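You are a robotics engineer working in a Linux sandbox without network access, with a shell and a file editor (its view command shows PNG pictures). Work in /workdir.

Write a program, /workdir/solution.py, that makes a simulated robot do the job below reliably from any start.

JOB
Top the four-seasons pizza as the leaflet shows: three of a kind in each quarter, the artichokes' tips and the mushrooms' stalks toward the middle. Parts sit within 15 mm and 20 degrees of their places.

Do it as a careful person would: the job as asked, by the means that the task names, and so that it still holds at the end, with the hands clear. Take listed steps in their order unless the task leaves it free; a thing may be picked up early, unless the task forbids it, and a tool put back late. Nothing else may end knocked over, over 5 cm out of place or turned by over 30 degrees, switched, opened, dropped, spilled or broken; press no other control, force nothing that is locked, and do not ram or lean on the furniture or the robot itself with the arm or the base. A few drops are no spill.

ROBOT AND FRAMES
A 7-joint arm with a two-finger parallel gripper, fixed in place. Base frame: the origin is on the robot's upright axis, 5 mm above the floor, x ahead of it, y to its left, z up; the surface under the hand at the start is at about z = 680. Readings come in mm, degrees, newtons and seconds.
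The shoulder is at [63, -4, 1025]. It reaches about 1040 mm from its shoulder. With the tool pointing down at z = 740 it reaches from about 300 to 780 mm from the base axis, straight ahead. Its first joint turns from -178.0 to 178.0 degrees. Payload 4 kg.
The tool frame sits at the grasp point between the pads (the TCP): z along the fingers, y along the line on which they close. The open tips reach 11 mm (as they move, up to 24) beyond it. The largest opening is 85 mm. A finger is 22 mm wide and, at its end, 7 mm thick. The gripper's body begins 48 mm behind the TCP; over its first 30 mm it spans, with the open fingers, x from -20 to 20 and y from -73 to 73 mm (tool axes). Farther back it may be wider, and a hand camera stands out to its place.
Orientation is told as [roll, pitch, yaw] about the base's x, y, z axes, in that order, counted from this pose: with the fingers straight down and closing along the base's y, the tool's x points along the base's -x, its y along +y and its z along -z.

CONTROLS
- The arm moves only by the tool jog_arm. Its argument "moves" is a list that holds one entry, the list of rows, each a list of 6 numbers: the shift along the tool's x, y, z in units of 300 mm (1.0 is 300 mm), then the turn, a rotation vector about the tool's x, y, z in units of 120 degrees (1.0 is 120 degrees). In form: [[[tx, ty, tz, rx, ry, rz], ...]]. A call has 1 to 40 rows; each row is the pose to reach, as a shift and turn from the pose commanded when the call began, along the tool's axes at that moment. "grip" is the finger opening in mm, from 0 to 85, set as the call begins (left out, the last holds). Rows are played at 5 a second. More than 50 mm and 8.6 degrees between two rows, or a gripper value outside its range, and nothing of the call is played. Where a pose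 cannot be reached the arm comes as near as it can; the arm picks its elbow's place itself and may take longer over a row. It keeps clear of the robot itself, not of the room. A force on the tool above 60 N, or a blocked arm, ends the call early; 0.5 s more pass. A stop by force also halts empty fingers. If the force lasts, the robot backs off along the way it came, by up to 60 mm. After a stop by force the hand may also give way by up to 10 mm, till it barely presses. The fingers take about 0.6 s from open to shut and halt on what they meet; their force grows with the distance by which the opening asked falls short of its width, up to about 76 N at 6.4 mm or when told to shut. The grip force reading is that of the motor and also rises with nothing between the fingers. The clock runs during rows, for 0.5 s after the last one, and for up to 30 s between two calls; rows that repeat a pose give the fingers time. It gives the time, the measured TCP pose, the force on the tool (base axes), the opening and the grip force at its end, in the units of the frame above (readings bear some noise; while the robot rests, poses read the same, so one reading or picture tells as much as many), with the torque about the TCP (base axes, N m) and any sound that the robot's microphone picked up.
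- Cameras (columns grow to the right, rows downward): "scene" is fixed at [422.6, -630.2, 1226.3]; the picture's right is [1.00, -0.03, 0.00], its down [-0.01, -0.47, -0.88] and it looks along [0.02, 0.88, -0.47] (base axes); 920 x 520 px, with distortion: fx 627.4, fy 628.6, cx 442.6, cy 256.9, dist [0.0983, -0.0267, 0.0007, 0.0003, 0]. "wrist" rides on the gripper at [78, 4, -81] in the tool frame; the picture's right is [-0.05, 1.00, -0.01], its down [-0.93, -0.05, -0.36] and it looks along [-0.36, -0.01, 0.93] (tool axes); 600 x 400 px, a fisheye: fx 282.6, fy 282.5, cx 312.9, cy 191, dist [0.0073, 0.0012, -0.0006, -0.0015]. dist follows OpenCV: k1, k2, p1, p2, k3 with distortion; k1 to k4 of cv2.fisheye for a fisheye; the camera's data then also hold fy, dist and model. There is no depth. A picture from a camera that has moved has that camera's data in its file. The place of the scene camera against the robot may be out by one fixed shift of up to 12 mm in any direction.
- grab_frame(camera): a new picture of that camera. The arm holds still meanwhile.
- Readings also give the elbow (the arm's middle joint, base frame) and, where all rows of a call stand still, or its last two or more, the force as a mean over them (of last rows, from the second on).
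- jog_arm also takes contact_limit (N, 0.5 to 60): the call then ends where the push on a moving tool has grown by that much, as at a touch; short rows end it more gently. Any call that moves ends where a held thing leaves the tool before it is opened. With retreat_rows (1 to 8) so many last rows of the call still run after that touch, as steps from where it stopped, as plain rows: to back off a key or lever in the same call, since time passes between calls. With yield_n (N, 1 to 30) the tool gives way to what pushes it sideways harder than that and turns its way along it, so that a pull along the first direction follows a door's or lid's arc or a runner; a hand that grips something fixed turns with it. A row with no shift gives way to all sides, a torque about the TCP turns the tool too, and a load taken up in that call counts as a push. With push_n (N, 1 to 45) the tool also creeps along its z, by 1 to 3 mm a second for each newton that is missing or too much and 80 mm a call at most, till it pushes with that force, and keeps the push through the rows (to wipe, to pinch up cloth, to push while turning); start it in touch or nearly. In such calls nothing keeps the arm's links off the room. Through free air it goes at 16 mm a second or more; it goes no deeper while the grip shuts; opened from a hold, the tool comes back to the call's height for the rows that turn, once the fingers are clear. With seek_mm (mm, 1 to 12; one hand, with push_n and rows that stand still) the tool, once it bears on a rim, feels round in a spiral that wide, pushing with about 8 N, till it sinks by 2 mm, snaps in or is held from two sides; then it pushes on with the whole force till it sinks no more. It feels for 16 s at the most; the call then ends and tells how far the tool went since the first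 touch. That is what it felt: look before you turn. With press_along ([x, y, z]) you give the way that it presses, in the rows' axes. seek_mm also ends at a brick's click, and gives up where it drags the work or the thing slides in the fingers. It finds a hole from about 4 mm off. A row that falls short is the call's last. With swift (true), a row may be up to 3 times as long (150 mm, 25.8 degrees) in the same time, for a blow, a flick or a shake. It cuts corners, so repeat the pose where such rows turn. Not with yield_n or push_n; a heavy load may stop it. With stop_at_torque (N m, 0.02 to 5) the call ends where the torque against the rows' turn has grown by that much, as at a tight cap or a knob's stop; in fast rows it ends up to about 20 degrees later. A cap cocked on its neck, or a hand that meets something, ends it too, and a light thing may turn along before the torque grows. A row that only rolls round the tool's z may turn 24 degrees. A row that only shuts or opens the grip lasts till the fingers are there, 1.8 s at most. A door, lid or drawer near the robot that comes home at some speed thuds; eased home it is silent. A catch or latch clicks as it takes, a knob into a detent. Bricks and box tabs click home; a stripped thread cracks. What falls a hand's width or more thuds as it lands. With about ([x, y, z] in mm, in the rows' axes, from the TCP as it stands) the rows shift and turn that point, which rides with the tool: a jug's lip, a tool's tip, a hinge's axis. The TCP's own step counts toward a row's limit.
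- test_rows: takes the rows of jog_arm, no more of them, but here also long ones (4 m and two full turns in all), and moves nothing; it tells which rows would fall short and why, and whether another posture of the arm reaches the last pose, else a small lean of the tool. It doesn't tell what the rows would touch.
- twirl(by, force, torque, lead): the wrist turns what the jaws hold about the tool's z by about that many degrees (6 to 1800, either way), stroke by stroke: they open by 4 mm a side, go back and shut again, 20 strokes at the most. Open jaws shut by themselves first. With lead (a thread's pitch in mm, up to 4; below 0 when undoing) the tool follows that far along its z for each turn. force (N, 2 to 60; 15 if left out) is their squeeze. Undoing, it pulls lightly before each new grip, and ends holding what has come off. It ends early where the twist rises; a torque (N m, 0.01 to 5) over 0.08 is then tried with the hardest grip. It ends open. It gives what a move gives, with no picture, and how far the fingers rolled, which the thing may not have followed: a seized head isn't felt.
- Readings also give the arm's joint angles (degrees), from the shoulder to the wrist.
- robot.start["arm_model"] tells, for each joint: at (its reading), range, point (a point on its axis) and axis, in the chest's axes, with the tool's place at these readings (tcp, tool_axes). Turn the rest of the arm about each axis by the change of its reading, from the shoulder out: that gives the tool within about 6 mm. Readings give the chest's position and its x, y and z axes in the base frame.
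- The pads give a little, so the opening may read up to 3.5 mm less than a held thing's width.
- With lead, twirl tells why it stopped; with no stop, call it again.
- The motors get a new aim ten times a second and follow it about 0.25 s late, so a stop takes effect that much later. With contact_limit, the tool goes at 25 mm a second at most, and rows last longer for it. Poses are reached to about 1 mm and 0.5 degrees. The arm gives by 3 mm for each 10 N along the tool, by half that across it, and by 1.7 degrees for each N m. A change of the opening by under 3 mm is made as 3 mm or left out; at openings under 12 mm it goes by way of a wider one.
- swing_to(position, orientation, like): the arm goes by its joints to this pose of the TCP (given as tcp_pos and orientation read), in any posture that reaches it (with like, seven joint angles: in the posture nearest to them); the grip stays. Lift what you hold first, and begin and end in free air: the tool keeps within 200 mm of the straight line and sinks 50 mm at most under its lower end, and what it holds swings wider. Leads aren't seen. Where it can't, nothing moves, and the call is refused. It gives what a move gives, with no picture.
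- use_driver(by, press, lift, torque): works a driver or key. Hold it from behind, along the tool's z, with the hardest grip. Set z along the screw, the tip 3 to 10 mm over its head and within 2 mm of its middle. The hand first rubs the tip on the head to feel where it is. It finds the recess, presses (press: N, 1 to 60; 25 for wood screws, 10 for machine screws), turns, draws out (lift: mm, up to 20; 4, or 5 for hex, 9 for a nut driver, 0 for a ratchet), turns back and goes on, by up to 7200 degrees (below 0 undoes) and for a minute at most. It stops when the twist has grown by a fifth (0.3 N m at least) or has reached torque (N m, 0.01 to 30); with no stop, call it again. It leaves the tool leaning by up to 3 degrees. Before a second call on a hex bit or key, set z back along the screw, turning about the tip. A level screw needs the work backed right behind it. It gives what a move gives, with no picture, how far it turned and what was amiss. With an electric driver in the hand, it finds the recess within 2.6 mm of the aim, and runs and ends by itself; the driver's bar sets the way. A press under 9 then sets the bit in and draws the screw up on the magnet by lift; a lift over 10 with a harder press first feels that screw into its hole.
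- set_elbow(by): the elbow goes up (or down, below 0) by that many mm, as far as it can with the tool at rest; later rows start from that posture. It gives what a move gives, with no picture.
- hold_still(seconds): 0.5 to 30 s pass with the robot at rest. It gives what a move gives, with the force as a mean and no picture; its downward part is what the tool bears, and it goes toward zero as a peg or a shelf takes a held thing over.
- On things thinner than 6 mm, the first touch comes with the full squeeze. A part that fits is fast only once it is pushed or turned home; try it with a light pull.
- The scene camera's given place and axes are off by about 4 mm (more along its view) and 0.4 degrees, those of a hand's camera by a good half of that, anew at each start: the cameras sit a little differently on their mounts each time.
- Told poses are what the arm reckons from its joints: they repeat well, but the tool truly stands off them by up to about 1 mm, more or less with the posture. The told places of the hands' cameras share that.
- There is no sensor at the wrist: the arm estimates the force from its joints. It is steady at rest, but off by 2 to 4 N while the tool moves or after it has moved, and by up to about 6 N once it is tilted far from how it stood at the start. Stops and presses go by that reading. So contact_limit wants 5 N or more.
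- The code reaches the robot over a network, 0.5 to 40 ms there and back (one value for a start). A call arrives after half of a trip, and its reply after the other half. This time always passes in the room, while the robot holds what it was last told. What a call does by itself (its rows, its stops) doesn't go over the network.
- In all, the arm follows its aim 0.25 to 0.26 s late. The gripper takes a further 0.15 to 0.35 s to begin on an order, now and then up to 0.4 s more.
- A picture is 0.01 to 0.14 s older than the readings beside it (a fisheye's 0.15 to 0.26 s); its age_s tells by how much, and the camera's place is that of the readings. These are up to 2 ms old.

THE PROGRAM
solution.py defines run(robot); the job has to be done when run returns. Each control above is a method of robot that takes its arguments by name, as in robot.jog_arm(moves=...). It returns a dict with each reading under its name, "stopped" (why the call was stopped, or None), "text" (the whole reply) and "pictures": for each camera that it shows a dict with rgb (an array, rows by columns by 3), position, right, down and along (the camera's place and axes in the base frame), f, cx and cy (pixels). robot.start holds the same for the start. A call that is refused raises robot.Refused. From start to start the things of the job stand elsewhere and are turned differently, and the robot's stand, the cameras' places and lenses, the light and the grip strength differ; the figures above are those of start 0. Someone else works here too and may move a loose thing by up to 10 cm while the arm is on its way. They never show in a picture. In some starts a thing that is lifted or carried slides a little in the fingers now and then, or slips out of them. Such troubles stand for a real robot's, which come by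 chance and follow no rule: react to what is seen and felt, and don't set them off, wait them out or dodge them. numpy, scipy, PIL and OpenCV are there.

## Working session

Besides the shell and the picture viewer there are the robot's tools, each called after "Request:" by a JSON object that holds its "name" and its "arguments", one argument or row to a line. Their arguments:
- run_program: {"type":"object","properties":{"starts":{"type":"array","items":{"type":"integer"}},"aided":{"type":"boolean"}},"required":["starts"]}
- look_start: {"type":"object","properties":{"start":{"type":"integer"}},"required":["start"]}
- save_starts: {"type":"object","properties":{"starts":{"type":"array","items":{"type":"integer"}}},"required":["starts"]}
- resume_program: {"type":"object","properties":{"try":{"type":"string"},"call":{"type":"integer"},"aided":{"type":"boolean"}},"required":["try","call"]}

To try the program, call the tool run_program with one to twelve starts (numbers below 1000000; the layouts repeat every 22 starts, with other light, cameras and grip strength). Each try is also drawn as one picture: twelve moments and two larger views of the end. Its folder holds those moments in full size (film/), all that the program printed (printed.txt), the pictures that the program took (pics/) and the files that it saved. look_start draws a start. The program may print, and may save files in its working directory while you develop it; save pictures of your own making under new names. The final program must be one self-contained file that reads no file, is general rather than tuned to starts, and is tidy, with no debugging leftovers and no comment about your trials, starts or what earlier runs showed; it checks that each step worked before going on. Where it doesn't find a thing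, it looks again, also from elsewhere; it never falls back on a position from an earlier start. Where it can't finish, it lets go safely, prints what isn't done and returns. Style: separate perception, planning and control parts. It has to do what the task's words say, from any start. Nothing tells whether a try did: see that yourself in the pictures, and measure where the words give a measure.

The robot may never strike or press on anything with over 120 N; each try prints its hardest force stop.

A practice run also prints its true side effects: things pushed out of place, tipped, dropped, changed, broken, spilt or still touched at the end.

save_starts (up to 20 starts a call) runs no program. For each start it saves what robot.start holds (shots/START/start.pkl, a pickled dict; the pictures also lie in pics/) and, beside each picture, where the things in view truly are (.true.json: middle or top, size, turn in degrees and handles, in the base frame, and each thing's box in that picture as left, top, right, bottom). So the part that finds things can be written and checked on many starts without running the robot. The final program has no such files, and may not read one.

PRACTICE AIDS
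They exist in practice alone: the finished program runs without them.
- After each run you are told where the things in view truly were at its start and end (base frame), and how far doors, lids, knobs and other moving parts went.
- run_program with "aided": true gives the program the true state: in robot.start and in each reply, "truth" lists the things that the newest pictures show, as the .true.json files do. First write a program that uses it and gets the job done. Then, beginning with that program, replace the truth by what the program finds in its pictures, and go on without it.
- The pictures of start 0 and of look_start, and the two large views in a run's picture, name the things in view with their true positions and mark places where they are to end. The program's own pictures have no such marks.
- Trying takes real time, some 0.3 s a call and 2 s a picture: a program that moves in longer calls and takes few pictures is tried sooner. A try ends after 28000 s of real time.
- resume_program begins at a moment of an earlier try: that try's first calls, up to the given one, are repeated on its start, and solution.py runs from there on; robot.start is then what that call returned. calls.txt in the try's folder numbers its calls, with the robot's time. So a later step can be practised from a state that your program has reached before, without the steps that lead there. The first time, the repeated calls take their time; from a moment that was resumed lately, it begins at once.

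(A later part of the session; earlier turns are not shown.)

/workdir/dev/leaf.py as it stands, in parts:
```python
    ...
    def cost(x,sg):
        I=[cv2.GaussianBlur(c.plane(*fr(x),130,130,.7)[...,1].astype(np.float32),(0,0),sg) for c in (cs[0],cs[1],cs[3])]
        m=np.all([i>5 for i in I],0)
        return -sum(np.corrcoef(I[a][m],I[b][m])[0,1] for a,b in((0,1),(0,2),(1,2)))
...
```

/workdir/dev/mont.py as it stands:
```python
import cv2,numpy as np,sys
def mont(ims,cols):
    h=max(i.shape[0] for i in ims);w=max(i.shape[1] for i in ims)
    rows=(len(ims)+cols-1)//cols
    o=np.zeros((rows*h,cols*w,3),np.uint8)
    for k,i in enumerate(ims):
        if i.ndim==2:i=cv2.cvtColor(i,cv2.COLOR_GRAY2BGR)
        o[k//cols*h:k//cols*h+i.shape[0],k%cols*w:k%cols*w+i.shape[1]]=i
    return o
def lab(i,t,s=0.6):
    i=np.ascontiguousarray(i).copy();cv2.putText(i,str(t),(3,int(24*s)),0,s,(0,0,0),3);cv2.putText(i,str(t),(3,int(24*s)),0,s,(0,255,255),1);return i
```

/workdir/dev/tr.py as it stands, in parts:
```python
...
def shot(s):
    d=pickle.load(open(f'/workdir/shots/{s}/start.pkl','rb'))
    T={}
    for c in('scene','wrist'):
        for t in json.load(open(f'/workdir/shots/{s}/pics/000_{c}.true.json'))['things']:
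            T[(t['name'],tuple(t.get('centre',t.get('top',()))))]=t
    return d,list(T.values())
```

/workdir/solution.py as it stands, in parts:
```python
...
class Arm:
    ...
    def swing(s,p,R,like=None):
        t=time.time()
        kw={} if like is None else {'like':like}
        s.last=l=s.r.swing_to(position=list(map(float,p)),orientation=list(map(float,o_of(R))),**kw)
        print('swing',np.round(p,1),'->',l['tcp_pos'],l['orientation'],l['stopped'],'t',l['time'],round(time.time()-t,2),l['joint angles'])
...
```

View /workdir/view/a.jpg

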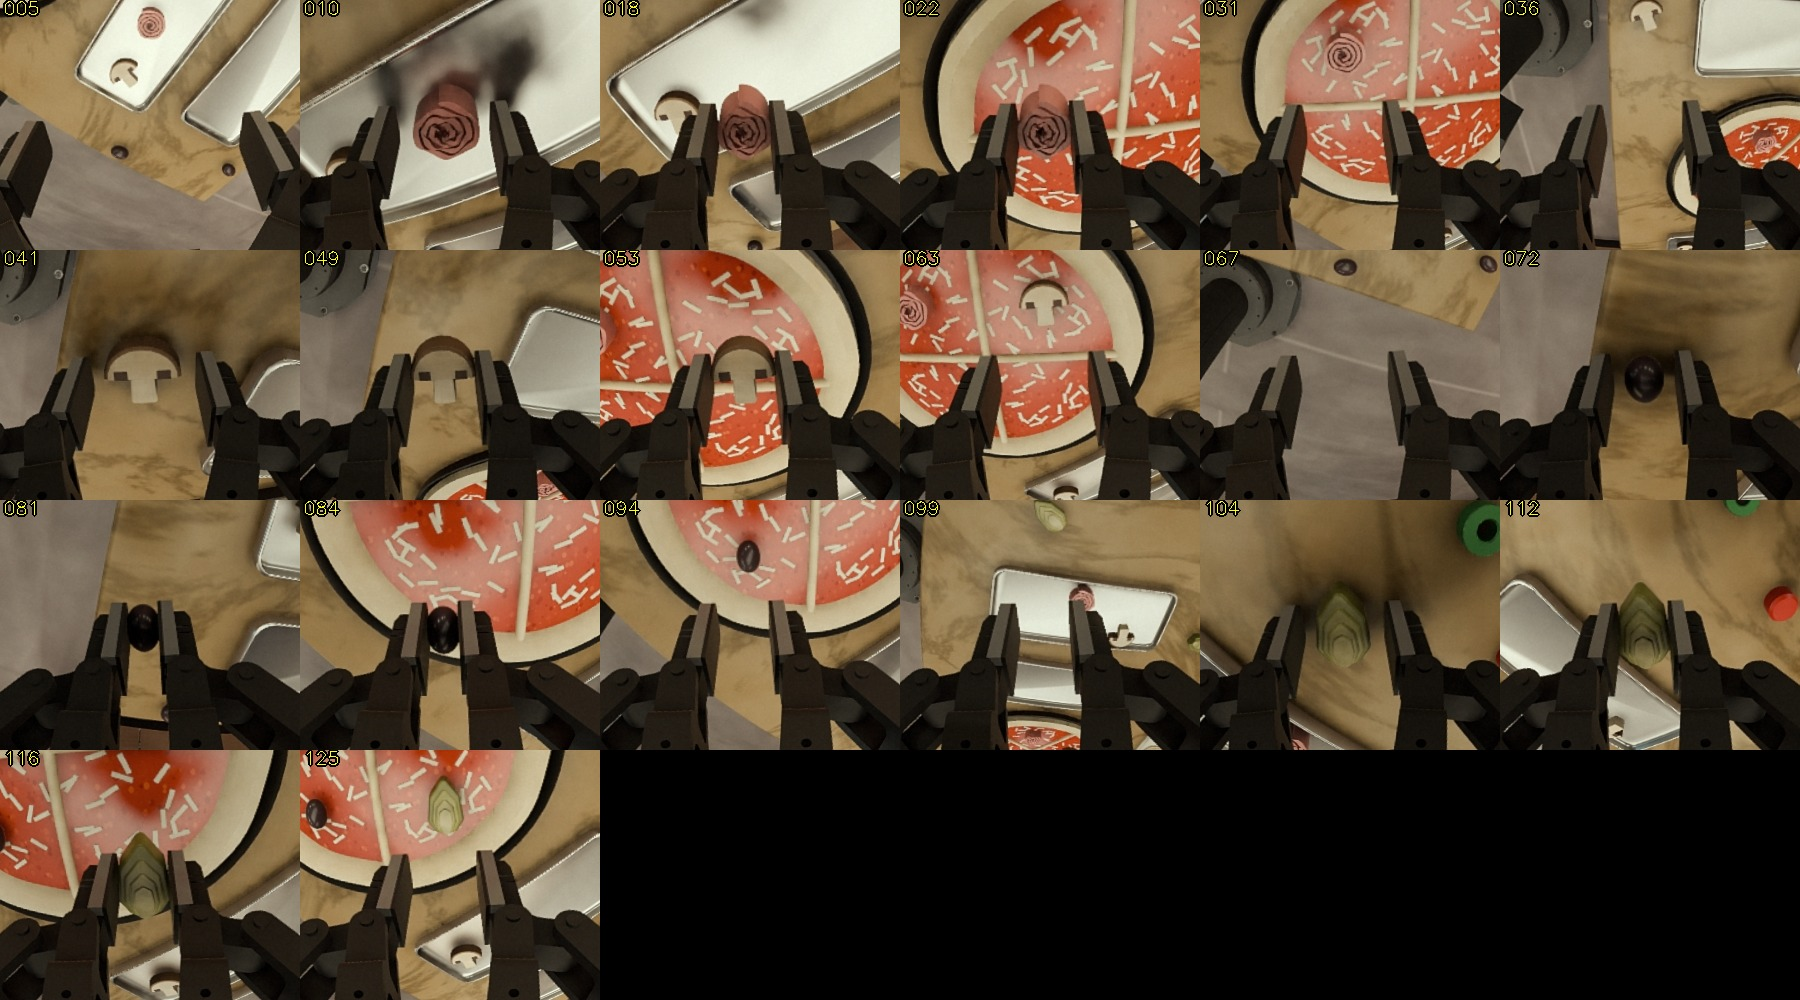

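View /workdir/view/b.jpg

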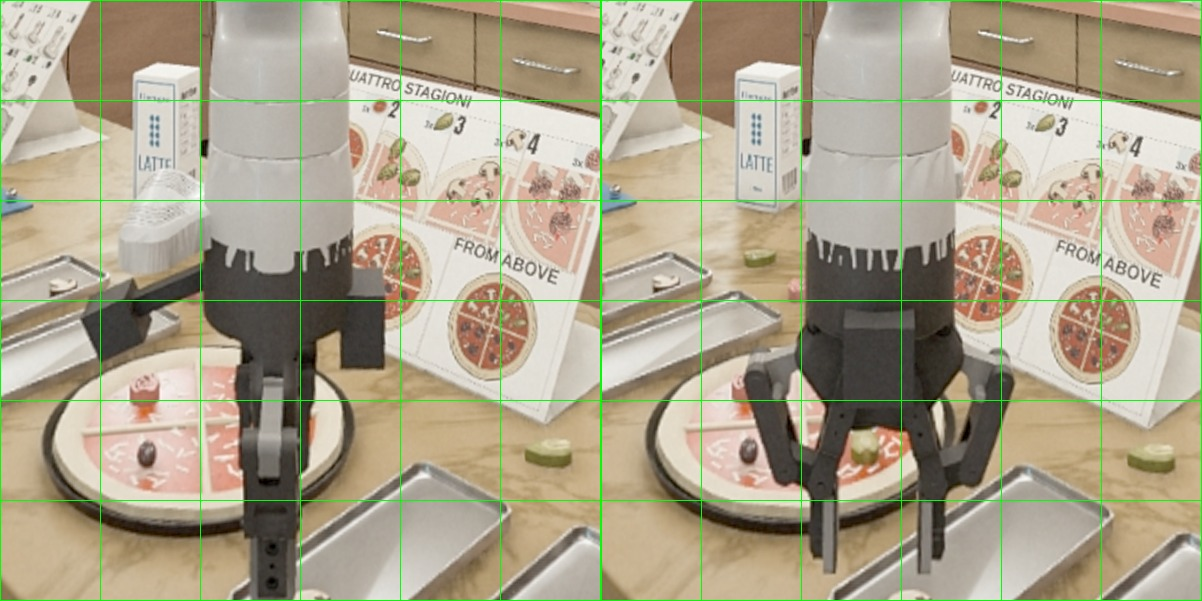

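```bash
cd /workdir
mkdir -p dev/src; cat > dev/src/00_head.py <<'E'
"""Top a four-seasons pizza as its leaflet shows.

The hand camera finds the pizza, reads the leaflet, maps what stands on the table and
locates the toppings. Each topping is measured from close by, gripped, checked in the
fingers, set down and checked on the pizza. Lengths are in mm, angles in degrees.
"""
import itertools
from dataclasses import dataclass
from functools import cached_property

import cv2
import numpy as np
from scipy import ndimage
from scipy.spatial.transform import Rotation

# ----------------------------------------------------------------------------------------
# Geometry
# ----------------------------------------------------------------------------------------

UP = np.array([0.0, 0.0, 1.0])
POINTING_DOWN = np.diag([-1.0, 1.0, -1.0])

# A thing's pose is a vector: the middle of its foot, its turn, its width and height as
# multiples of its model's, and its lean as a level rotation vector.
X, Y, Z, YAW, SIZE, TALL, LEAN_X, LEAN_Y = range(8)


def pose_vector(x=0.0, y=0.0, z=0.0, yaw=0.0, size=0.0, tall=0.0, lean=(0.0, 0.0)):
    return np.array([x, y, z, yaw, size, tall, *lean], float)


def wrap(angle, period=360.0):
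    return (angle + period / 2) % period - period / 2


def unit(vector):
    return vector / (np.linalg.norm(vector, axis=-1, keepdims=True) + 1e-9)


def heading(angle):
    return np.array([np.cos(np.radians(angle)), np.sin(np.radians(angle)), 0.0])


def bearing(vector):
    return np.degrees(np.arctan2(vector[1], vector[0]))


def gap(a, b):
    """Level distance between two points or poses."""
    return float(np.hypot(a[0] - b[0], a[1] - b[1]))


def turned(yaw, lean=(0.0, 0.0)):
    """Rotation matrices: a turn about the vertical, then a lean."""
    yaw, lean = np.asarray(yaw, float), np.asarray(lean, float)
    lean = np.concatenate([lean, np.zeros_like(lean[..., :1])], -1)
    return (Rotation.from_rotvec(lean, degrees=True)
            * Rotation.from_rotvec(yaw[..., None] * UP, degrees=True)).as_matrix()


def yaw_and_lean(matrix):
    """The inverse of turned()."""
    axis = np.cross(UP, matrix[:, 2])
    lean = unit(axis)[:2] * np.degrees(np.arctan2(np.linalg.norm(axis), matrix[2, 2]))
    return bearing(turned(0.0, lean).T @ matrix[:, 0]), lean


def to_world(pose, points):
    """Points of a model, placed at a pose."""
    scaled = np.asarray(points, float) * pose[[SIZE, SIZE, TALL]]
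    return pose[:3] + scaled @ turned(pose[YAW], pose[LEAN_X:]).T


def plane_grid(middle, half, step, across=(1.0, 0.0, 0.0), along=(0.0, 1.0, 0.0)):
    """A square of points on a plane; columns run `across` and rows `along`."""
    ticks = np.arange(-round(half / step), round(half / step) + 1) * step
    return (np.asarray(middle) + ticks[None, :, None] * np.asarray(across)
            + ticks[:, None, None] * np.asarray(along)).astype(np.float32)


@dataclass
class Hand:
    """A pose of the tool: its grasp point and its axes as columns."""
    point: np.ndarray
    axes: np.ndarray

    def shifted(self, by):
        return Hand(self.point + by, self.axes)

    def to_world(self, points):
        return self.point + np.asarray(points, float) @ self.axes.T


def carried(pose, before, after):
    """The pose of a held thing after the hand has gone from `before` to `after`."""
    change = after.axes @ before.axes.T
    moved = pose.copy()
    moved[:3] = after.point + change @ (pose[:3] - before.point)
    moved[YAW], moved[LEAN_X:] = yaw_and_lean(change @ turned(pose[YAW], pose[LEAN_X:]))
    return moved


def hand_to_bring(pose, hand, goal):
    """The hand pose that brings a thing held at `pose` to `goal`."""
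    change = turned(goal[YAW], goal[LEAN_X:]) @ turned(pose[YAW], pose[LEAN_X:]).T
    return Hand(goal[:3] + change @ (hand.point - pose[:3]), change @ hand.axes)


E
cat > dev/src/10_models.py <<'E'
# ----------------------------------------------------------------------------------------
# Models of the gripper, the pizza and the toppings (for a pizza 290 mm across)
# ----------------------------------------------------------------------------------------

FULLY_OPEN = 85.0
FINGER_HALF_WIDTH = 11.0
FINGER_THICKNESS = 7.0

SAUCE_RADIUS = 116.0
TIN_RADIUS = 157.5
STRIP_HALF_WIDTH = 3.7
STRIP_HEIGHT = 5.0
SAUCE_OVER_TABLE = 12.0
USUAL_TALL = 0.95

# Weights on a picture's channels (brightness, red over green, green over blue).
BRIGHT = (1.0, 0.0, 0.0)
RED = (0.0, 1.0, 0.0)
GREEN = (0.0, -1.0, 0.7)


def tip_reach(opening):
    """How far the fingertips stand beyond the grasp point; they swing on 57 mm links."""
    return 11.0 + 0.93 * (np.sqrt(57.15 ** 2 - (opening / 2 - 4.9) ** 2) - 43.0)


def finger_blocks(opening):
    """Corner points, in the tool frame, of convex blocks that cover the fingers."""
    inner, tip = opening / 2, tip_reach(opening)
    sections = [(12, inner - 0.5, inner + 9, tip + 1), (13, inner - 0.5, inner + 16, tip - 12),
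                (14, inner - 0.5, inner + 18, tip - 32), (21, inner - 3, inner + 38, tip - 40),
                (21, 2, 75, -70)]
    for side in (1, -1):
        for pair in zip(sections, sections[1:]):
            yield np.array([(x, side * y, z) for half, near, far, z in pair
                            for x in (-half, half) for y in np.linspace(near, far, 3)])


def arc(radius_x, radius_y, start=0.0, end=360.0, x=0.0, count=40):
    angles = np.radians(np.linspace(start, end, count))
    return np.c_[x + radius_x * np.cos(angles), radius_y * np.sin(angles)]


def at_height(points, z):
    points = np.asarray(points, float)
    return np.c_[points, np.full(len(points), z)]


def mirrored(points):
    """Points with y >= 0, followed by their mirror images in reverse order."""
    points = np.asarray(points, float)
    return np.r_[points, points[::-1] * (1, -1)]


def edge(line, z, spacing=2.0, foot=False):
    """Rows of (point, direction, foot) along an anticlockwise line at one height.

    A foot edge shows only where the wall above it faces the camera.
    """
    line = at_height(line, z)
    run = np.r_[0, np.cumsum(np.linalg.norm(np.diff(line, axis=0), axis=1))]
    stops = np.linspace(0, run[-1], max(2, round(run[-1] / spacing) + 1))
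    points = np.stack([np.interp(stops, run, column) for column in line.T], 1)
    return np.c_[(points[1:] + points[:-1]) / 2, unit(np.diff(points, axis=0)),
                 np.full(len(points) - 1, float(foot))]


@dataclass
class Shape:
    """How a thing looks: its edges, and contrasts given as (channel, high, low points)."""
    edges: np.ndarray
    contrasts: list
    radii: tuple = None     # An ellipsoid's; its points then lie in the plane of its outline.


@dataclass(eq=False)
class Kind:
    """A kind of topping. Its model's x axis is to point at the middle of the pizza."""
    name: str
    shape: Shape
    outline: np.ndarray
    height: float
    period: float           # The turn after which it looks the same.
    grips: list             # Closing directions from its x axis, each with a cost.
    tip_heights: tuple      # Heights of the fingertips over its foot, the best first.
    soft: bool


def artichoke():
    outline = mirrored([(22.5, 0), (8, 12.3), (-8.5, 14.3), (-19, 7.5), (-22.5, 1.5)])
    heart = arc(10, 6, x=-12)
    edges = np.r_[edge(outline, 7.5), edge(outline, 0, foot=True), edge(heart, 12.5, 4.0)]
    leaves = edge(outline * 0.88, 7.5, 4.0)[:, :3]
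    around = edge(outline * (1.25, 1.4), 4, 5.0)[:, :3]
    pale = at_height(np.r_[arc(7, 3.5, x=-11, count=12), arc(3, 1, x=-11, count=5)], 12.5)
    shape = Shape(edges, [(GREEN, leaves, around), (BRIGHT, pale, leaves[leaves[:, 0] > -12])])
    return Kind("artichoke", shape, outline, 13.0, 360.0,
                [(90, 0), (48, 9), (132, 9), (0, 14)], (2.0, 3.5), False)


def mushroom():
    cap = arc(19.1, 19.6, 90, 270, x=1.2)
    outline = np.r_[cap, [(1.2, -6.2), (17.9, -6.9), (17.9, 6.9), (1.2, 6.2), (1.2, 19.6)]]
    gill = np.array([(1.5, 14.3), (-4.2, 14.3), (-4.2, 7.4), (1.5, 7.4)])
    edges = np.r_[edge(outline, 12), edge(outline, 0, 3.0, foot=True),
                  edge(gill, 12), edge(gill * (1, -1), 12)]
    flesh = mirrored([(x, 3) for x in range(-13, 16, 4)] + [(-8, 8), (-8, 11.5), (-11, 7)])
    gills = mirrored([(x, y) for x in (-2.6, -1.2, 0.2) for y in (9.2, 10.8, 12.4)])
    skin = arc(18.3, 18.8, 95, 265, x=1.2, count=10)
    shape = Shape(edges, [(BRIGHT, at_height(flesh, 12), at_height(np.r_[gills, skin], 12))])
    return Kind("mushroom", shape, outline, 12.0, 360.0,
                [(90, 0), (0, 1), (52, 4), (128, 4)], (3.0, 5.0), True)


def ham():
    def spiral(radius, turns, count):
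        along = np.linspace(turns, 0, count)
        return -(radius - 4.1 * along)[:, None] * np.c_[np.cos(2 * np.pi * along),
                                                       -np.sin(2 * np.pi * along)]
    rim, groove = spiral(18.4, 1, 40), spiral(15.2, 2.5, 90)
    edges = np.r_[edge(rim, 15.5), edge(rim, 0, 3.0, foot=True), edge(groove, 15.5, 3.0)]
    band = at_height(spiral(17.1, 3, 90), 15.5)
    shape = Shape(edges, [(BRIGHT, band, at_height(np.r_[groove, arc(1.5, 1.5, count=8)], 15.5))])
    return Kind("ham rose", shape, arc(17, 17), 17.0, 360.0,
                [(angle, 0) for angle in range(0, 180, 15)], (4.5, 7.0), True)


def olive():
    shape = Shape(edge(arc(1, 1), 0, 0.14),
                  [(BRIGHT, at_height(arc(1.25, 1.25), 0), at_height(arc(0.8, 0.8), 0))],
                  (14.0, 10.0, 10.0))
    return Kind("olive", shape, arc(14, 10), 20.0, 180.0, [(90, 0), (0, 10)], (3.0, 5.5), False)


def pizza_shape():
    cross = [np.array([(12, y), (108, y)]) @ turned(angle)[:2, :2]
             for angle in (0, 90, 180, 270) for y in (0, STRIP_HALF_WIDTH, -STRIP_HALF_WIDTH)]
    sides = [edge(line, 2, 5.0) for index, line in enumerate(cross) if index % 3]
    edges = np.vstack([edge(arc(SAUCE_RADIUS, SAUCE_RADIUS, count=90), 1, 8.0),
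                       edge(arc(TIN_RADIUS, TIN_RADIUS, count=90), 2, 12.0), *sides])
    strips = np.vstack([edge(line, 4, 8.0)[:, :3] for line in cross[::3]])
    sauce = np.vstack([arc(radius, radius, 22.5, 337.5, count=8) for radius in range(30, 111, 16)])
    crust, tin = at_height(arc(128, 128), 9), at_height(arc(152, 152), 2)
    return Shape(edges, [(RED, at_height(sauce, 0), np.r_[strips, crust]), (BRIGHT, crust, tin)])


ARTICHOKE, MUSHROOM, HAM, OLIVE = KINDS = artichoke(), mushroom(), ham(), olive()
PIZZA = pizza_shape()


E
cat > dev/src/20_view.py <<'E'
# ----------------------------------------------------------------------------------------
# Perception
# ----------------------------------------------------------------------------------------

def edge_field(channels, blur=0.8, faint=0.035):
    """Edge directions as doubled angles (cos, sin), weighted by a saturating strength."""
    smooth = cv2.GaussianBlur(channels, (0, 0), blur)
    dx = cv2.Scharr(smooth, cv2.CV_32F, 1, 0, scale=1 / 32)
    dy = cv2.Scharr(smooth, cv2.CV_32F, 0, 1, scale=1 / 32)
    weights = np.array([1.0, 2.0, 1.0], np.float32)
    xx, yy, xy = (dx * dx) @ weights, (dy * dy) @ weights, (dx * dy) @ weights
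    strength = np.sqrt(xx + yy) + 1e-6
    return np.dstack([xx - yy, 2 * xy]) / (strength * (strength + faint))[..., None]


class View:
    """A picture of the hand camera, with where it was taken from."""

    def __init__(self, picture, hand, opening, mount_error=(0.0, 0.0, 0.0)):
        self.rgb = np.ascontiguousarray(picture["rgb"], np.uint8)
        self.hand, self.opening = hand, opening
        self.position = np.asarray(picture["position"], float) + hand.axes @ mount_error
        self.axes = np.array([picture[name] for name in ("right", "down", "along")], float).T
        self.focal = np.array([picture["f"], picture.get("fy", picture["f"])], np.float32)
        self.centre = np.array([picture["cx"], picture["cy"]], np.float32)
        self.lens = [float(k) for k in picture["dist"][:4]]

    def project(self, points):
        """Pixel positions of points of the base frame, through the fisheye lens."""
        local = (points - self.position).astype(np.float32) @ self.axes.astype(np.float32)
        aside = np.sqrt(local[..., 0] ** 2 + local[..., 1] ** 2) + 1e-6
        angle = np.arctan2(aside, local[..., 2])
        square, (k1, k2, k3, k4) = np.minimum(angle * angle, 2.0), self.lens
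        bent = angle * (1 + square * (k1 + square * (k2 + square * (k3 + square * k4))))
        return local[..., :2] * (bent / aside)[..., None] * self.focal + self.centre

    @cached_property
    def clear(self):
        """1 where the picture shows the room, 0 on the fingers and outside the lens."""
        rows, columns = np.indices(self.rgb.shape[:2])
        radius = np.hypot(columns - self.centre[0], rows - self.centre[1])
        lit = cv2.blur(self.rgb.max(axis=2), (5, 5)) > 20
        mask = (radius < radius[lit].max(initial=0) - 8).astype(np.uint8)
        for block in finger_blocks(self.opening):
            corners = np.round(self.project(self.hand.to_world(block))).astype(np.int32)
            cv2.fillConvexPoly(mask, cv2.convexHull(corners), 0)
        return cv2.erode(mask, np.ones((3, 3)), borderValue=0).astype(np.float32)

    @cached_property
    def channels(self):
        """Logarithms of brightness, red over green and green over blue."""
        red, green, blue = cv2.split(np.log(self.rgb.astype(np.float32) + 12))
        tint = cv2.GaussianBlur(np.dstack([red - green, green - blue]), (0, 0), 0.7)
        return np.dstack([(red + green + blue) / 3, tint])

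    @cached_property
    def edges(self):
        return edge_field(self.channels)

    def sample(self, points, *layers):
        """The given layers of this picture at a 2-D array of points."""
        pixels = self.project(points)
        return [cv2.remap(layer, pixels, None, cv2.INTER_LINEAR) for layer in layers]

    def steepness(self, points):
        """The cosine of the angle between the vertical and the sight line to points."""
        return unit(self.position - points)[..., 2]

    def shows(self, point, margin):
        return self.sample(plane_grid(point, margin, margin), self.clear)[0].min() > 0.5


def match(view, shape, poses):
    """How well a shape at each of several poses fits a picture: (edges, contrasts...)."""
    frames = turned(poses[:, YAW], poses[:, LEAN_X:]) * poses[:, None, [SIZE, SIZE, TALL]]
    origins = poses[:, :3]
    if shape.radii:
        frames = frames * shape.radii
        origins = origins + frames[:, :, 2]
        sight = unit(np.linalg.solve(frames, (view.position - origins)[..., None])[..., 0])
        aside = unit(np.cross(sight, (1.0, 0.0, 0.0)))
        frames = frames @ np.stack([aside, np.cross(sight, aside), sight], -1)
    frames, origins = frames.transpose(0, 2, 1), origins[:, None]

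    points, runs = origins + shape.edges[:, :3] @ frames, shape.edges[:, 3:6] @ frames
    field, seen = view.sample(points, view.edges, view.clear)
    feet = shape.edges[:, 6] > 0
    walls = unit(np.cross(runs[:, feet], frames[:, None, 2]))
    weight = np.ones_like(seen)
    weight[:, feet] = np.clip(6 * (walls * unit(view.position - points[:, feet])).sum(-1), 0, 1)
    u, v = np.moveaxis(unit(view.project(points + 0.5 * unit(runs)) - view.project(points)), -1, 0)
    agreement = field[..., 0] * (v * v - u * u) - field[..., 1] * 2 * u * v
    counted = np.maximum((weight * seen).sum(1), 0.5 * weight.sum(1))
    terms = [(agreement * weight * seen).sum(1) / counted]

    for channel, high, low in shape.contrasts:
        values, seen = view.sample(origins + np.r_[high, low] @ frames, view.channels, view.clear)
        values, share = values @ channel, seen / (seen.sum(1, keepdims=True) + 1e-6)
        wanted = np.r_[np.ones(len(high)), -np.ones(len(low))]
        wanted = wanted - (share * wanted).sum(1, keepdims=True)
        values = values - (share * values).sum(1, keepdims=True)
        spread = np.sqrt((share * values ** 2).sum(1) + 0.04 ** 2)
        terms.append((share * values * wanted).sum(1) / spread * np.minimum(1, 2.5 * seen.mean(1)))
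    return np.stack(terms, 1)


def score(views, shape, poses):
    """The fit of a shape at each pose over several pictures, from about 0 up to 1."""
    terms = np.mean([match(view, shape, poses) for view in views], axis=0)
    return (terms[:, 0] + terms[:, 1:].mean(1)) / 2


def climb(rate, start, spread, rounds=9, count=90):
    """The best vector near `start` by a narrowing random search, with its rating."""
    random = np.random.default_rng(0)
    steps = np.diag(spread)[np.asarray(spread) > 0] if np.ndim(spread) == 1 else np.array(spread)
    middle = best = np.zeros(len(steps))
    cover = np.eye(len(steps))
    for _ in range(rounds):
        trials = np.vstack([best, middle, random.multivariate_normal(middle, cover, count)])
        ratings = rate(start + trials @ steps)
        leaders = trials[np.argsort(-ratings)[:count // 7]]
        best, middle = leaders[0], leaders.mean(0)
        cover = 0.25 * cover + 0.9 * np.atleast_2d(np.cov(leaders.T))
    return start + best @ steps, float(ratings.max())


def fit(views, shape, pose, spread, **effort):
    return climb(lambda poses: score(views, shape, poses), pose, spread, **effort)


def best_turn(views, shape, pose, turns):
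    poses = pose + np.outer(turns, pose_vector(yaw=1))
    return poses[score(views, shape, poses).argmax()]


E
cat > dev/src/30_pizza.py <<'E'
def spot_pizza(view):
    """The pizza's pose in one picture, taking its size as usual, and the fit's score."""
    step, depth = 4.0, 400.0
    grid = plane_grid(view.position - depth * UP, 700, step)
    channels, seen = view.sample(grid, view.channels, view.clear)
    guesses = []
    for size in np.geomspace(0.6, 1.7, 22):
        radius = np.linalg.norm(plane_grid((0, 0, 0), 165 * size, step), axis=-1) / size

        def mean(channel, inner, outer):
            ring = ((radius >= inner) & (radius < outer)).astype(np.float32)
            share = cv2.filter2D(seen, -1, ring / ring.sum())
            total = cv2.filter2D(channels[..., channel] * seen, -1, ring / ring.sum())
            return np.where(share > 0.4, total / np.maximum(share, 0.4), np.nan)

        redder = np.clip(mean(1, 0, 112) - mean(1, 120, 138), 0, None)
        brighter = np.clip(mean(0, 120, 138) - mean(0, 147, 158), 0, None)
        rating = np.nan_to_num(redder * brighter)
        guesses.append((rating.max(), size, grid.reshape(-1, 3)[rating.argmax()]))
    _, size, point = max(guesses, key=lambda guess: guess[0])
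    pose = pose_vector(*(view.position + (point - view.position) / size), 0, 1, USUAL_TALL)
    fits = [fit([view], PIZZA, pose + pose_vector(yaw=yaw), pose_vector(5, 5, 8, 8), rounds=7)
            for yaw in range(0, 90, 18)]
    return max(fits, key=lambda found: found[1])


def nearest_to_rays(origins, points):
    """The point nearest to the sight lines from origins through points."""
    across = [np.eye(3) - np.outer(ray, ray) for ray in unit(np.subtract(points, origins))]
    return np.linalg.solve(sum(across), sum(a @ origin for a, origin in zip(across, origins)))


def detail(image, seen, coarse=5.0):
    """An image without its slow changes, and zero where it isn't seen."""
    slow = cv2.GaussianBlur(image * seen, (0, 0), coarse)
    return (image - slow / (cv2.GaussianBlur(seen, (0, 0), coarse) + 1e-6)) * seen


def likeness(a, b):
    return float((a * b).sum() / (np.sqrt((a * a).sum() * (b * b).sum()) + 1e-9))


def cheese_pattern(view, grid, radius):
    """The fine pattern on the sauce of a pizza that fills a grid up to `radius` cells."""
    channels, seen = view.sample(grid, view.channels, view.clear)
    cells = np.abs(np.indices(seen.shape) - len(seen) // 2) / radius
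    on_sauce = (np.hypot(*cells) < 0.92) & (cells.min(0) > 0.09) & (seen > 0.99)
    return detail(channels[..., 0] - channels[..., 1], on_sauce.astype(np.float32))


def measure_pizza(views):
    """The pizza's pose from pictures taken side by side; its z is that of the sauce."""
    spots = [spot_pizza(view)[0] for view in views]
    pose = spots[0].copy()
    pose[:3] = nearest_to_rays([view.position for view in views], [spot[:3] for spot in spots])
    pose[SIZE] = (views[0].position[Z] - pose[Z]) / (views[0].position[Z] - spots[0][Z])
    pose, _ = fit(views, PIZZA, pose, pose_vector(2, 2, 3, 1, 0.015), rounds=12)

    def agreement(z):
        grid = plane_grid((*pose[:2], z), 120 * pose[SIZE], pose[SIZE],
                          heading(pose[YAW]), heading(pose[YAW] + 90))
        patterns = [cheese_pattern(view, grid, SAUCE_RADIUS) for view in views]
        return sum(likeness(a, b) for a, b in itertools.combinations(patterns, 2))

    pose[Z] = max(pose[Z] + np.arange(-6, 6, 0.25), key=agreement) - CHEESE_THICKNESS
    return fit(views, PIZZA, pose, pose_vector(1, 1, 0, 0.5, 0.01))


CHEESE_THICKNESS = 0.5


E
cat > dev/build.sh <<'E'
#!/bin/bash
cd /workdir; cat dev/src/*.py > dev/sol.py; cat dev/sol.py "$@" > solution.py
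E
chmod +x dev/build.sh; cat > dev/util.py <<'E'
import sys,os,glob,json,pickle,time
sys.path.insert(0,'/workdir/dev')
os.system('cat /workdir/dev/src/*.py > /workdir/dev/sol.tmp%d; mv /workdir/dev/sol.tmp%d /workdir/dev/sol.py'%(os.getpid(),os.getpid()))
from sol import *
import sol,tr
from mont import mont,lab
np.set_printoptions(precision=2,suppress=True,linewidth=170)
NAME={'artichoke quarter':ARTICHOKE,'mushroom slice':MUSHROOM,'ham rose':HAM,'olive':OLIVE}
def hand_of(d): return Hand(np.array(d['tcp_pos']),Rotation.from_euler('xyz',d['orientation'],degrees=True).as_matrix()@POINTING_DOWN)
def startview(s):
    d,T=tr.shot(s);return View(d['pictures']['wrist'],hand_of(d),d['gripper_width'])
def truth(s):
    T=tr.shot(s%22)[1]
    if s%22+22<40: T+=[t for t in tr.shot(s%22+22)[1] if t['name'] not in [u['name'] for u in T]]
    return T
def bgr(v): return v.rgb[...,::-1].copy()
def draw(v,shape,pose,im,k=1,o=(0,0),col=(255,0,0)):
    P=shape.edges[:,:3]
    if shape.radii:P=P*shape.radii+[0,0,shape.radii[2]]
    for p in v.project(to_world(pose,P[shape.edges[:,6]==0])): cv2.circle(im,tuple(int(x) for x in np.round((p-o+.5)*k-.5)),1 if k>2 else 0,col,-1)
    return im
def crop(v,shape,pose,h=50,k=3):
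    c=np.round(v.project(pose[:3]+[0,0,8])).astype(int);o=c-h
    im=cv2.resize(cv2.warpAffine(bgr(v),np.array([[1.,0,-o[0]],[0,1,-o[1]]]),(2*h,2*h)),None,fx=k,fy=k,interpolation=2)
    return draw(v,shape,pose,im,k,o)
E
python3 - <<'E'
import sys;sys.path.insert(0,'dev')
from util import *
o=[]
for s in range(40):
    v=startview(s);t=time.time();p,sc=spot_pizza(v)
    pz=[t for t in truth(s) if 'pizza base'==t['name']]
    if pz:
        c=np.array(pz[0]['centre']);q=v.position+(p[:3]-v.position)*pz[0]['size'][0]/290
        print(s,round(sc,2),np.round(q-c),round(wrap(p[3]-pz[0]['yaw'],90)),end=' | ')
    else: print(s,round(sc,2),end=' | ')
print(time.time()-t if isinstance(t,float) else '')
for s in (0,13,16,19):
    v=startview(s);im=(255*(bgr(v)/255)**.5).astype(np.uint8)
    for side in(-1,1):
        c=np.round(v.project(v.hand.to_world([0,side*46,-5]))).astype(int)-60
        i=cv2.resize(im[c[1]:c[1]+120,c[0]:c[0]+120],None,fx=4,fy=4,interpolation=2)
        m=cv2.resize(v.clear[c[1]:c[1]+120,c[0]:c[0]+120],None,fx=4,fy=4);i[(m>.3)&(m<.7)]=(0,255,0)
        for p in v.project(v.hand.to_world([(x,side*y,z) for x in(-11,11) for y in(42.5,49.5) for z in(11,-26.5)])):cv2.circle(i,tuple(int(x) for x in (p-c+.5)*4),2,(0,0,255),-1)
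        o.append(i)
cv2.imwrite('view/a.jpg',mont(o,4),[1,90])
E
```

```text
0 0.83 [ 1. -3.  1.] 0 | 1 0.83 [-1.  1.  1.] 0 | 2 0.76 [-5. 12.  0.] 1 | 3 0.81 [-1.  3.  3.] 0 | 4 0.87 [-4. -2.  6.] 0 | 5 0.8 [ 0.  1. -1.] 1 | 6 0.78 [ 0. -1.  2.] 0 | 7 0.82 [-2.  2. -2.] 0 | 8 0.81 [-1. -1.  1.] 0 | 9 0.84 [-0. -0. -1.] 1 | 10 0.81 [-4. -0. -0.] 1 | 11 0.84 [-3. -1.  3.] 0 | 12 0.83 [-6. -1.  8.] 0 | 13 0.86 [-1.  1.  6.] 0 | 14 0.86 [-0. -0. -2.] 1 | 15 0.85 [-6.  2.  1.] 1 | 16 0.81 [-2.  0. -1.] 0 | 17 0.83 [-7.  5. 11.] 0 | 18 0.83 [ 0. -3.  1.] 0 | 19 0.85 [ 0. -0. -3.] 1 | 20 0.8 [-4.  1.  6.] 0 | 21 0.8 [-4.  0.  5.] 0 | 22 0.75 [-3. -1.  4.] -1 | 23 0.82 [ 2. -1.  7.] 0 | 24 0.87 [-0. -3.  1.] 1 | 25 0.75 [-1.  2. -1.] 0 | 26 0.79 [ 1. -1. -3.] 0 | 27 0.82 [-4. -2.  5.] 1 | 28 0.88 [ 0. -2.  4.] 1 | 29 0.83 [-7. -4.  8.] -1 | 30 0.82 [-11.   1.   7.] 0 | 31 0.79 [-3.  1. -3.] 0 | 32 0.81 [-1. -2.  3.] 0 | 33 0.8 [-5.  3.  8.] 0 | 34 0.77 [-13.  -1.   5.] 0 | 35 0.82 [1. 2. 0.] 0 | 36 0.82 [-2. -2. -1.] 1 | 37 0.82 [-5.  0.  0.] 1 | 38 0.79 [0. 2. 1.] 0 | 39 0.84 [ 1. -2.  3.] 1 | 1.2287218570709229
```

View /workdir/view/a.jpg

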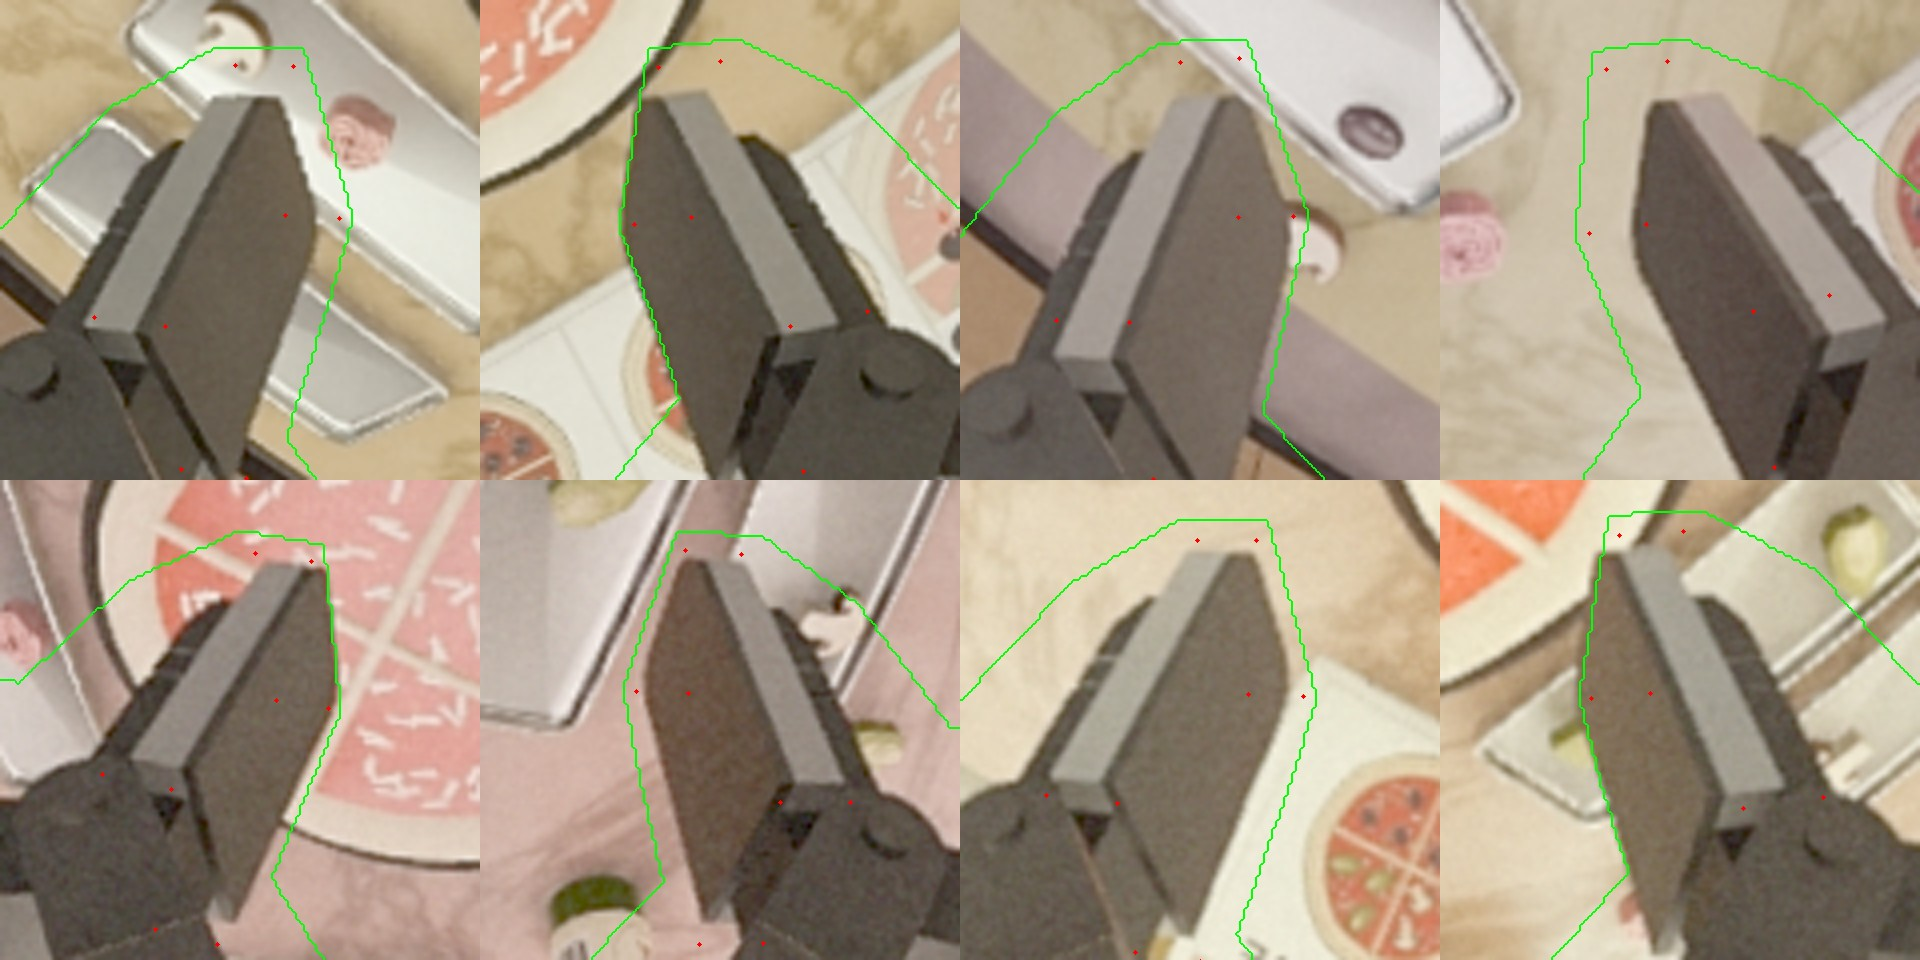

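```bash
cd /workdir; cat > dev/pad.py <<'E'
from util import *
def pads(q):
    hx,y0,y1,y2,z1,z0,hb=q
    L=[((hx,y2,z0),(hx,y2,z1)),((hx,y1,z0),(hx,y1,z1)),((hx,y0,z1),(hx,y2,z1)),((hx,y1,z0),(hx,y2,z0)),((hx,y0,z1),(-hb,y0,z1)),((-hb,y0,z1),(-hb,y0,z0))]
    rows=[]
    for side in(1,-1):
        for a,b in L:
            a=np.array(a)*(1,side,1);b=np.array(b)*(1,side,1)
            for t in np.linspace(.15,.85,8):rows.append(np.r_[a+t*(b-a),unit(b-a),0])
    r=np.array(rows);r[:,:3]=r[:,:3]@POINTING_DOWN;r[:,3:6]=r[:,3:6]@POINTING_DOWN
    return Shape(r,[])
V=[startview(s) for s in range(40)]
for v in V: v.__dict__['clear']=np.ones((400,600),np.float32); v.__dict__['edges']=edge_field(v.channels,0.8,0.1)
P0=[pose_vector(*v.hand.point,yaw_and_lean(v.hand.axes@POINTING_DOWN)[0],1,1,yaw_and_lean(v.hand.axes@POINTING_DOWN)[1]) for v in V]
q=np.array([11,42.5,44.5,50,11,-26.5,11.]);P=[p.copy() for p in P0]
for it in range(4):
    sh=pads(q);S=[]
    for i,v in enumerate(V):
        f=lambda ps:match(v,sh,ps)[:,0]
        if it in(0,2):
            G=P0[i]+np.array([pose_vector(*d) for d in itertools.product(np.arange(-7,7.1,1),repeat=3)]);P[i]=G[f(G).argmax()]
        P[i],s=climb(f,P[i],pose_vector(.6,.6,.6));S.append(s)
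    D=(np.array(P)-P0)[:,:3];print(q,np.mean(S),np.min(S),D.mean(0),D.std(0))
    q,_=climb(lambda Q:np.array([(lambda sh:np.mean([match(v,sh,p[None])[0,0] for v,p in zip(V[::2],P[::2])]))(pads(x)) for x in Q]),q,np.array([0,.4,.4,.4,0,.5,.5]),rounds=8,count=60)
print(np.round(D,1).tolist())
cv2.imwrite('/workdir/view/a.jpg',mont([draw(V[i],pads(q),P[i],cv2.resize((255*(bgr(V[i])[200:380,120:490]/255)**.5).astype(np.uint8),None,fx=3,fy=3),3,np.array([120,200])) for i in(0,13)],1))
E
python3 dev/pad.py
```

```text
[ 11.   42.5  44.5  50.   11.  -26.5  11. ] 0.5291009359061718 0.47458091378211975 [0.62 0.49 2.29] [1.36 1.42 2.8 ]
[ 11.    42.32  44.43  49.72  11.   -26.45   9.11] 0.5761604309082031 0.5195448398590088 [0.66 0.5  2.3 ] [1.38 1.4  2.76]
[ 11.    42.32  44.43  49.72  11.   -26.45   9.11] 0.5781512752175331 0.5213789343833923 [0.71 0.5  2.66] [1.36 1.4  2.6 ]
[ 11.    42.16  44.48  49.75  11.   -26.46   8.65] 0.5801654130220413 0.5195572972297668 [0.73 0.5  2.67] [1.36 1.39 2.6 ]
[[2.2, -2.0, 2.1], [0.7, 1.9, 1.4], [-0.1, 2.8, -0.9], [0.7, 1.7, 2.4], [-0.7, 0.8, 2.0], [0.2, 0.7, 0.2], [0.2, 0.5, 4.5], [2.2, 1.9, 0.7], [0.3, -0.7, 3.4], [1.7, 2.3, -1.6], [-1.5, -0.5, 2.0], [-0.0, 0.1, 5.1], [-1.5, 1.3, 7.2], [-1.1, 2.3, 5.4], [2.1, -0.1, -1.9], [1.5, 2.1, 2.8], [1.1, 0.8, -3.1], [2.1, 1.7, 6.3], [1.7, -0.1, 1.3], [2.1, -1.8, -0.5], [-2.2, 0.9, 7.5], [0.6, -1.2, 3.4], [1.5, 0.4, 2.7], [2.4, -1.1, 7.5], [1.2, -1.5, 3.4], [-1.0, 1.5, 1.2], [2.6, 1.0, 0.8], [-1.5, -0.5, 6.9], [1.9, 2.2, 1.2], [0.9, -1.4, 2.2], [-0.8, -0.5, 2.5], [-0.1, 1.0, 1.8], [0.1, -2.2, 4.8], [2.1, 1.6, 4.8], [-1.6, -0.2, 4.8], [2.7, 2.8, 2.7], [1.1, -1.4, 1.2], [1.6, 1.9, 2.2], [2.2, 0.9, 0.3], [1.6, -0.1, 6.2]]
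```

View /workdir/view/a.jpg

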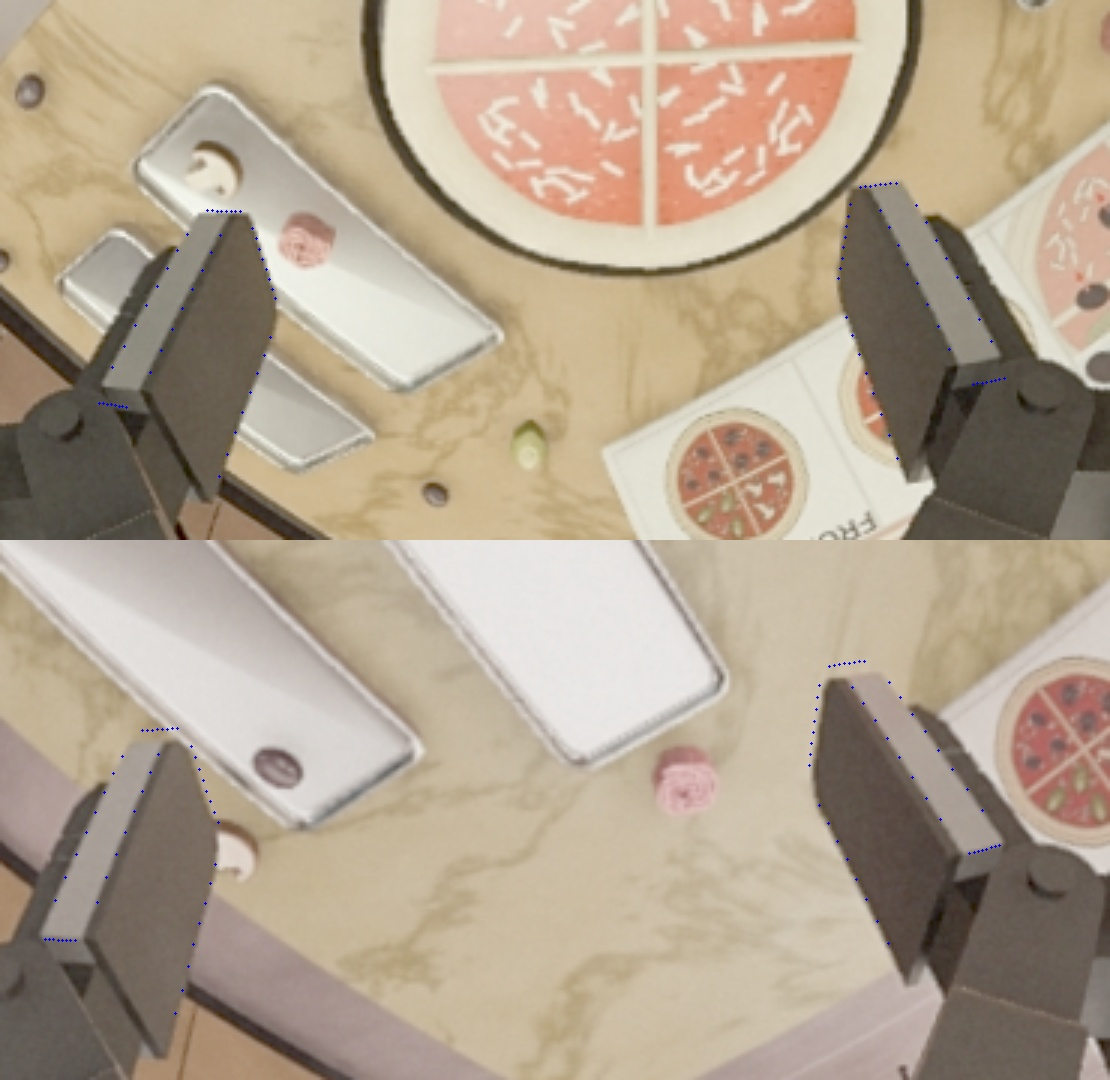

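```bash
cd /workdir; python3 - <<'E'
s=open('dev/pad.py').read()
s=s.replace("q=np.array([11,42.5,44.5,50,11,-26.5,11.])","q=np.array([10.3,42.2,44.4,49.7,8.5,-26.3,10.])")
s=s.replace("    q,_=climb(","    m=D.mean(0);q=q+[-m[0],0,0,0,-m[2],-m[2],m[0]];P=[p-pose_vector(m[0],0,m[2]) for p in P]\n    q,_=climb(").replace("range(4)","range(5)").replace("print(np.round(D,1).tolist())","print(D[:2]);np.save('/workdir/dev/padD.npy',D)")
open('dev/pad.py','w').write(s)
E
python3 dev/pad.py
```

```text
[ 10.3  42.2  44.4  49.7   8.5 -26.3  10. ] 0.641443207859993 0.5751892924308777 [-0.05  0.5   0.83] [1.35 1.4  2.67]
[ 10.35  41.86  44.59  49.59   7.67 -27.15   8.87] 0.6557414576411247 0.5870475172996521 [0.01 0.5  0.04] [1.36 1.39 2.65]
[ 10.33  41.84  44.6   49.62   7.63 -27.13   8.73] 0.6568739369511605 0.5868808627128601 [0.03 0.5  0.03] [1.36 1.39 2.65]
[ 10.3   41.84  44.6   49.62   7.6  -27.16   8.76] 0.6569038331508636 0.5868805050849915 [-0.    0.51 -0.  ] [1.36 1.39 2.65]
[ 10.3   41.84  44.6   49.62   7.6  -27.16   8.76] 0.656906133890152 0.5868808031082153 [ 0.   0.5 -0. ] [1.36 1.39 2.65]
[[ 1.37 -2.   -1.19]
 [ 0.23  1.88  0.3 ]]
```

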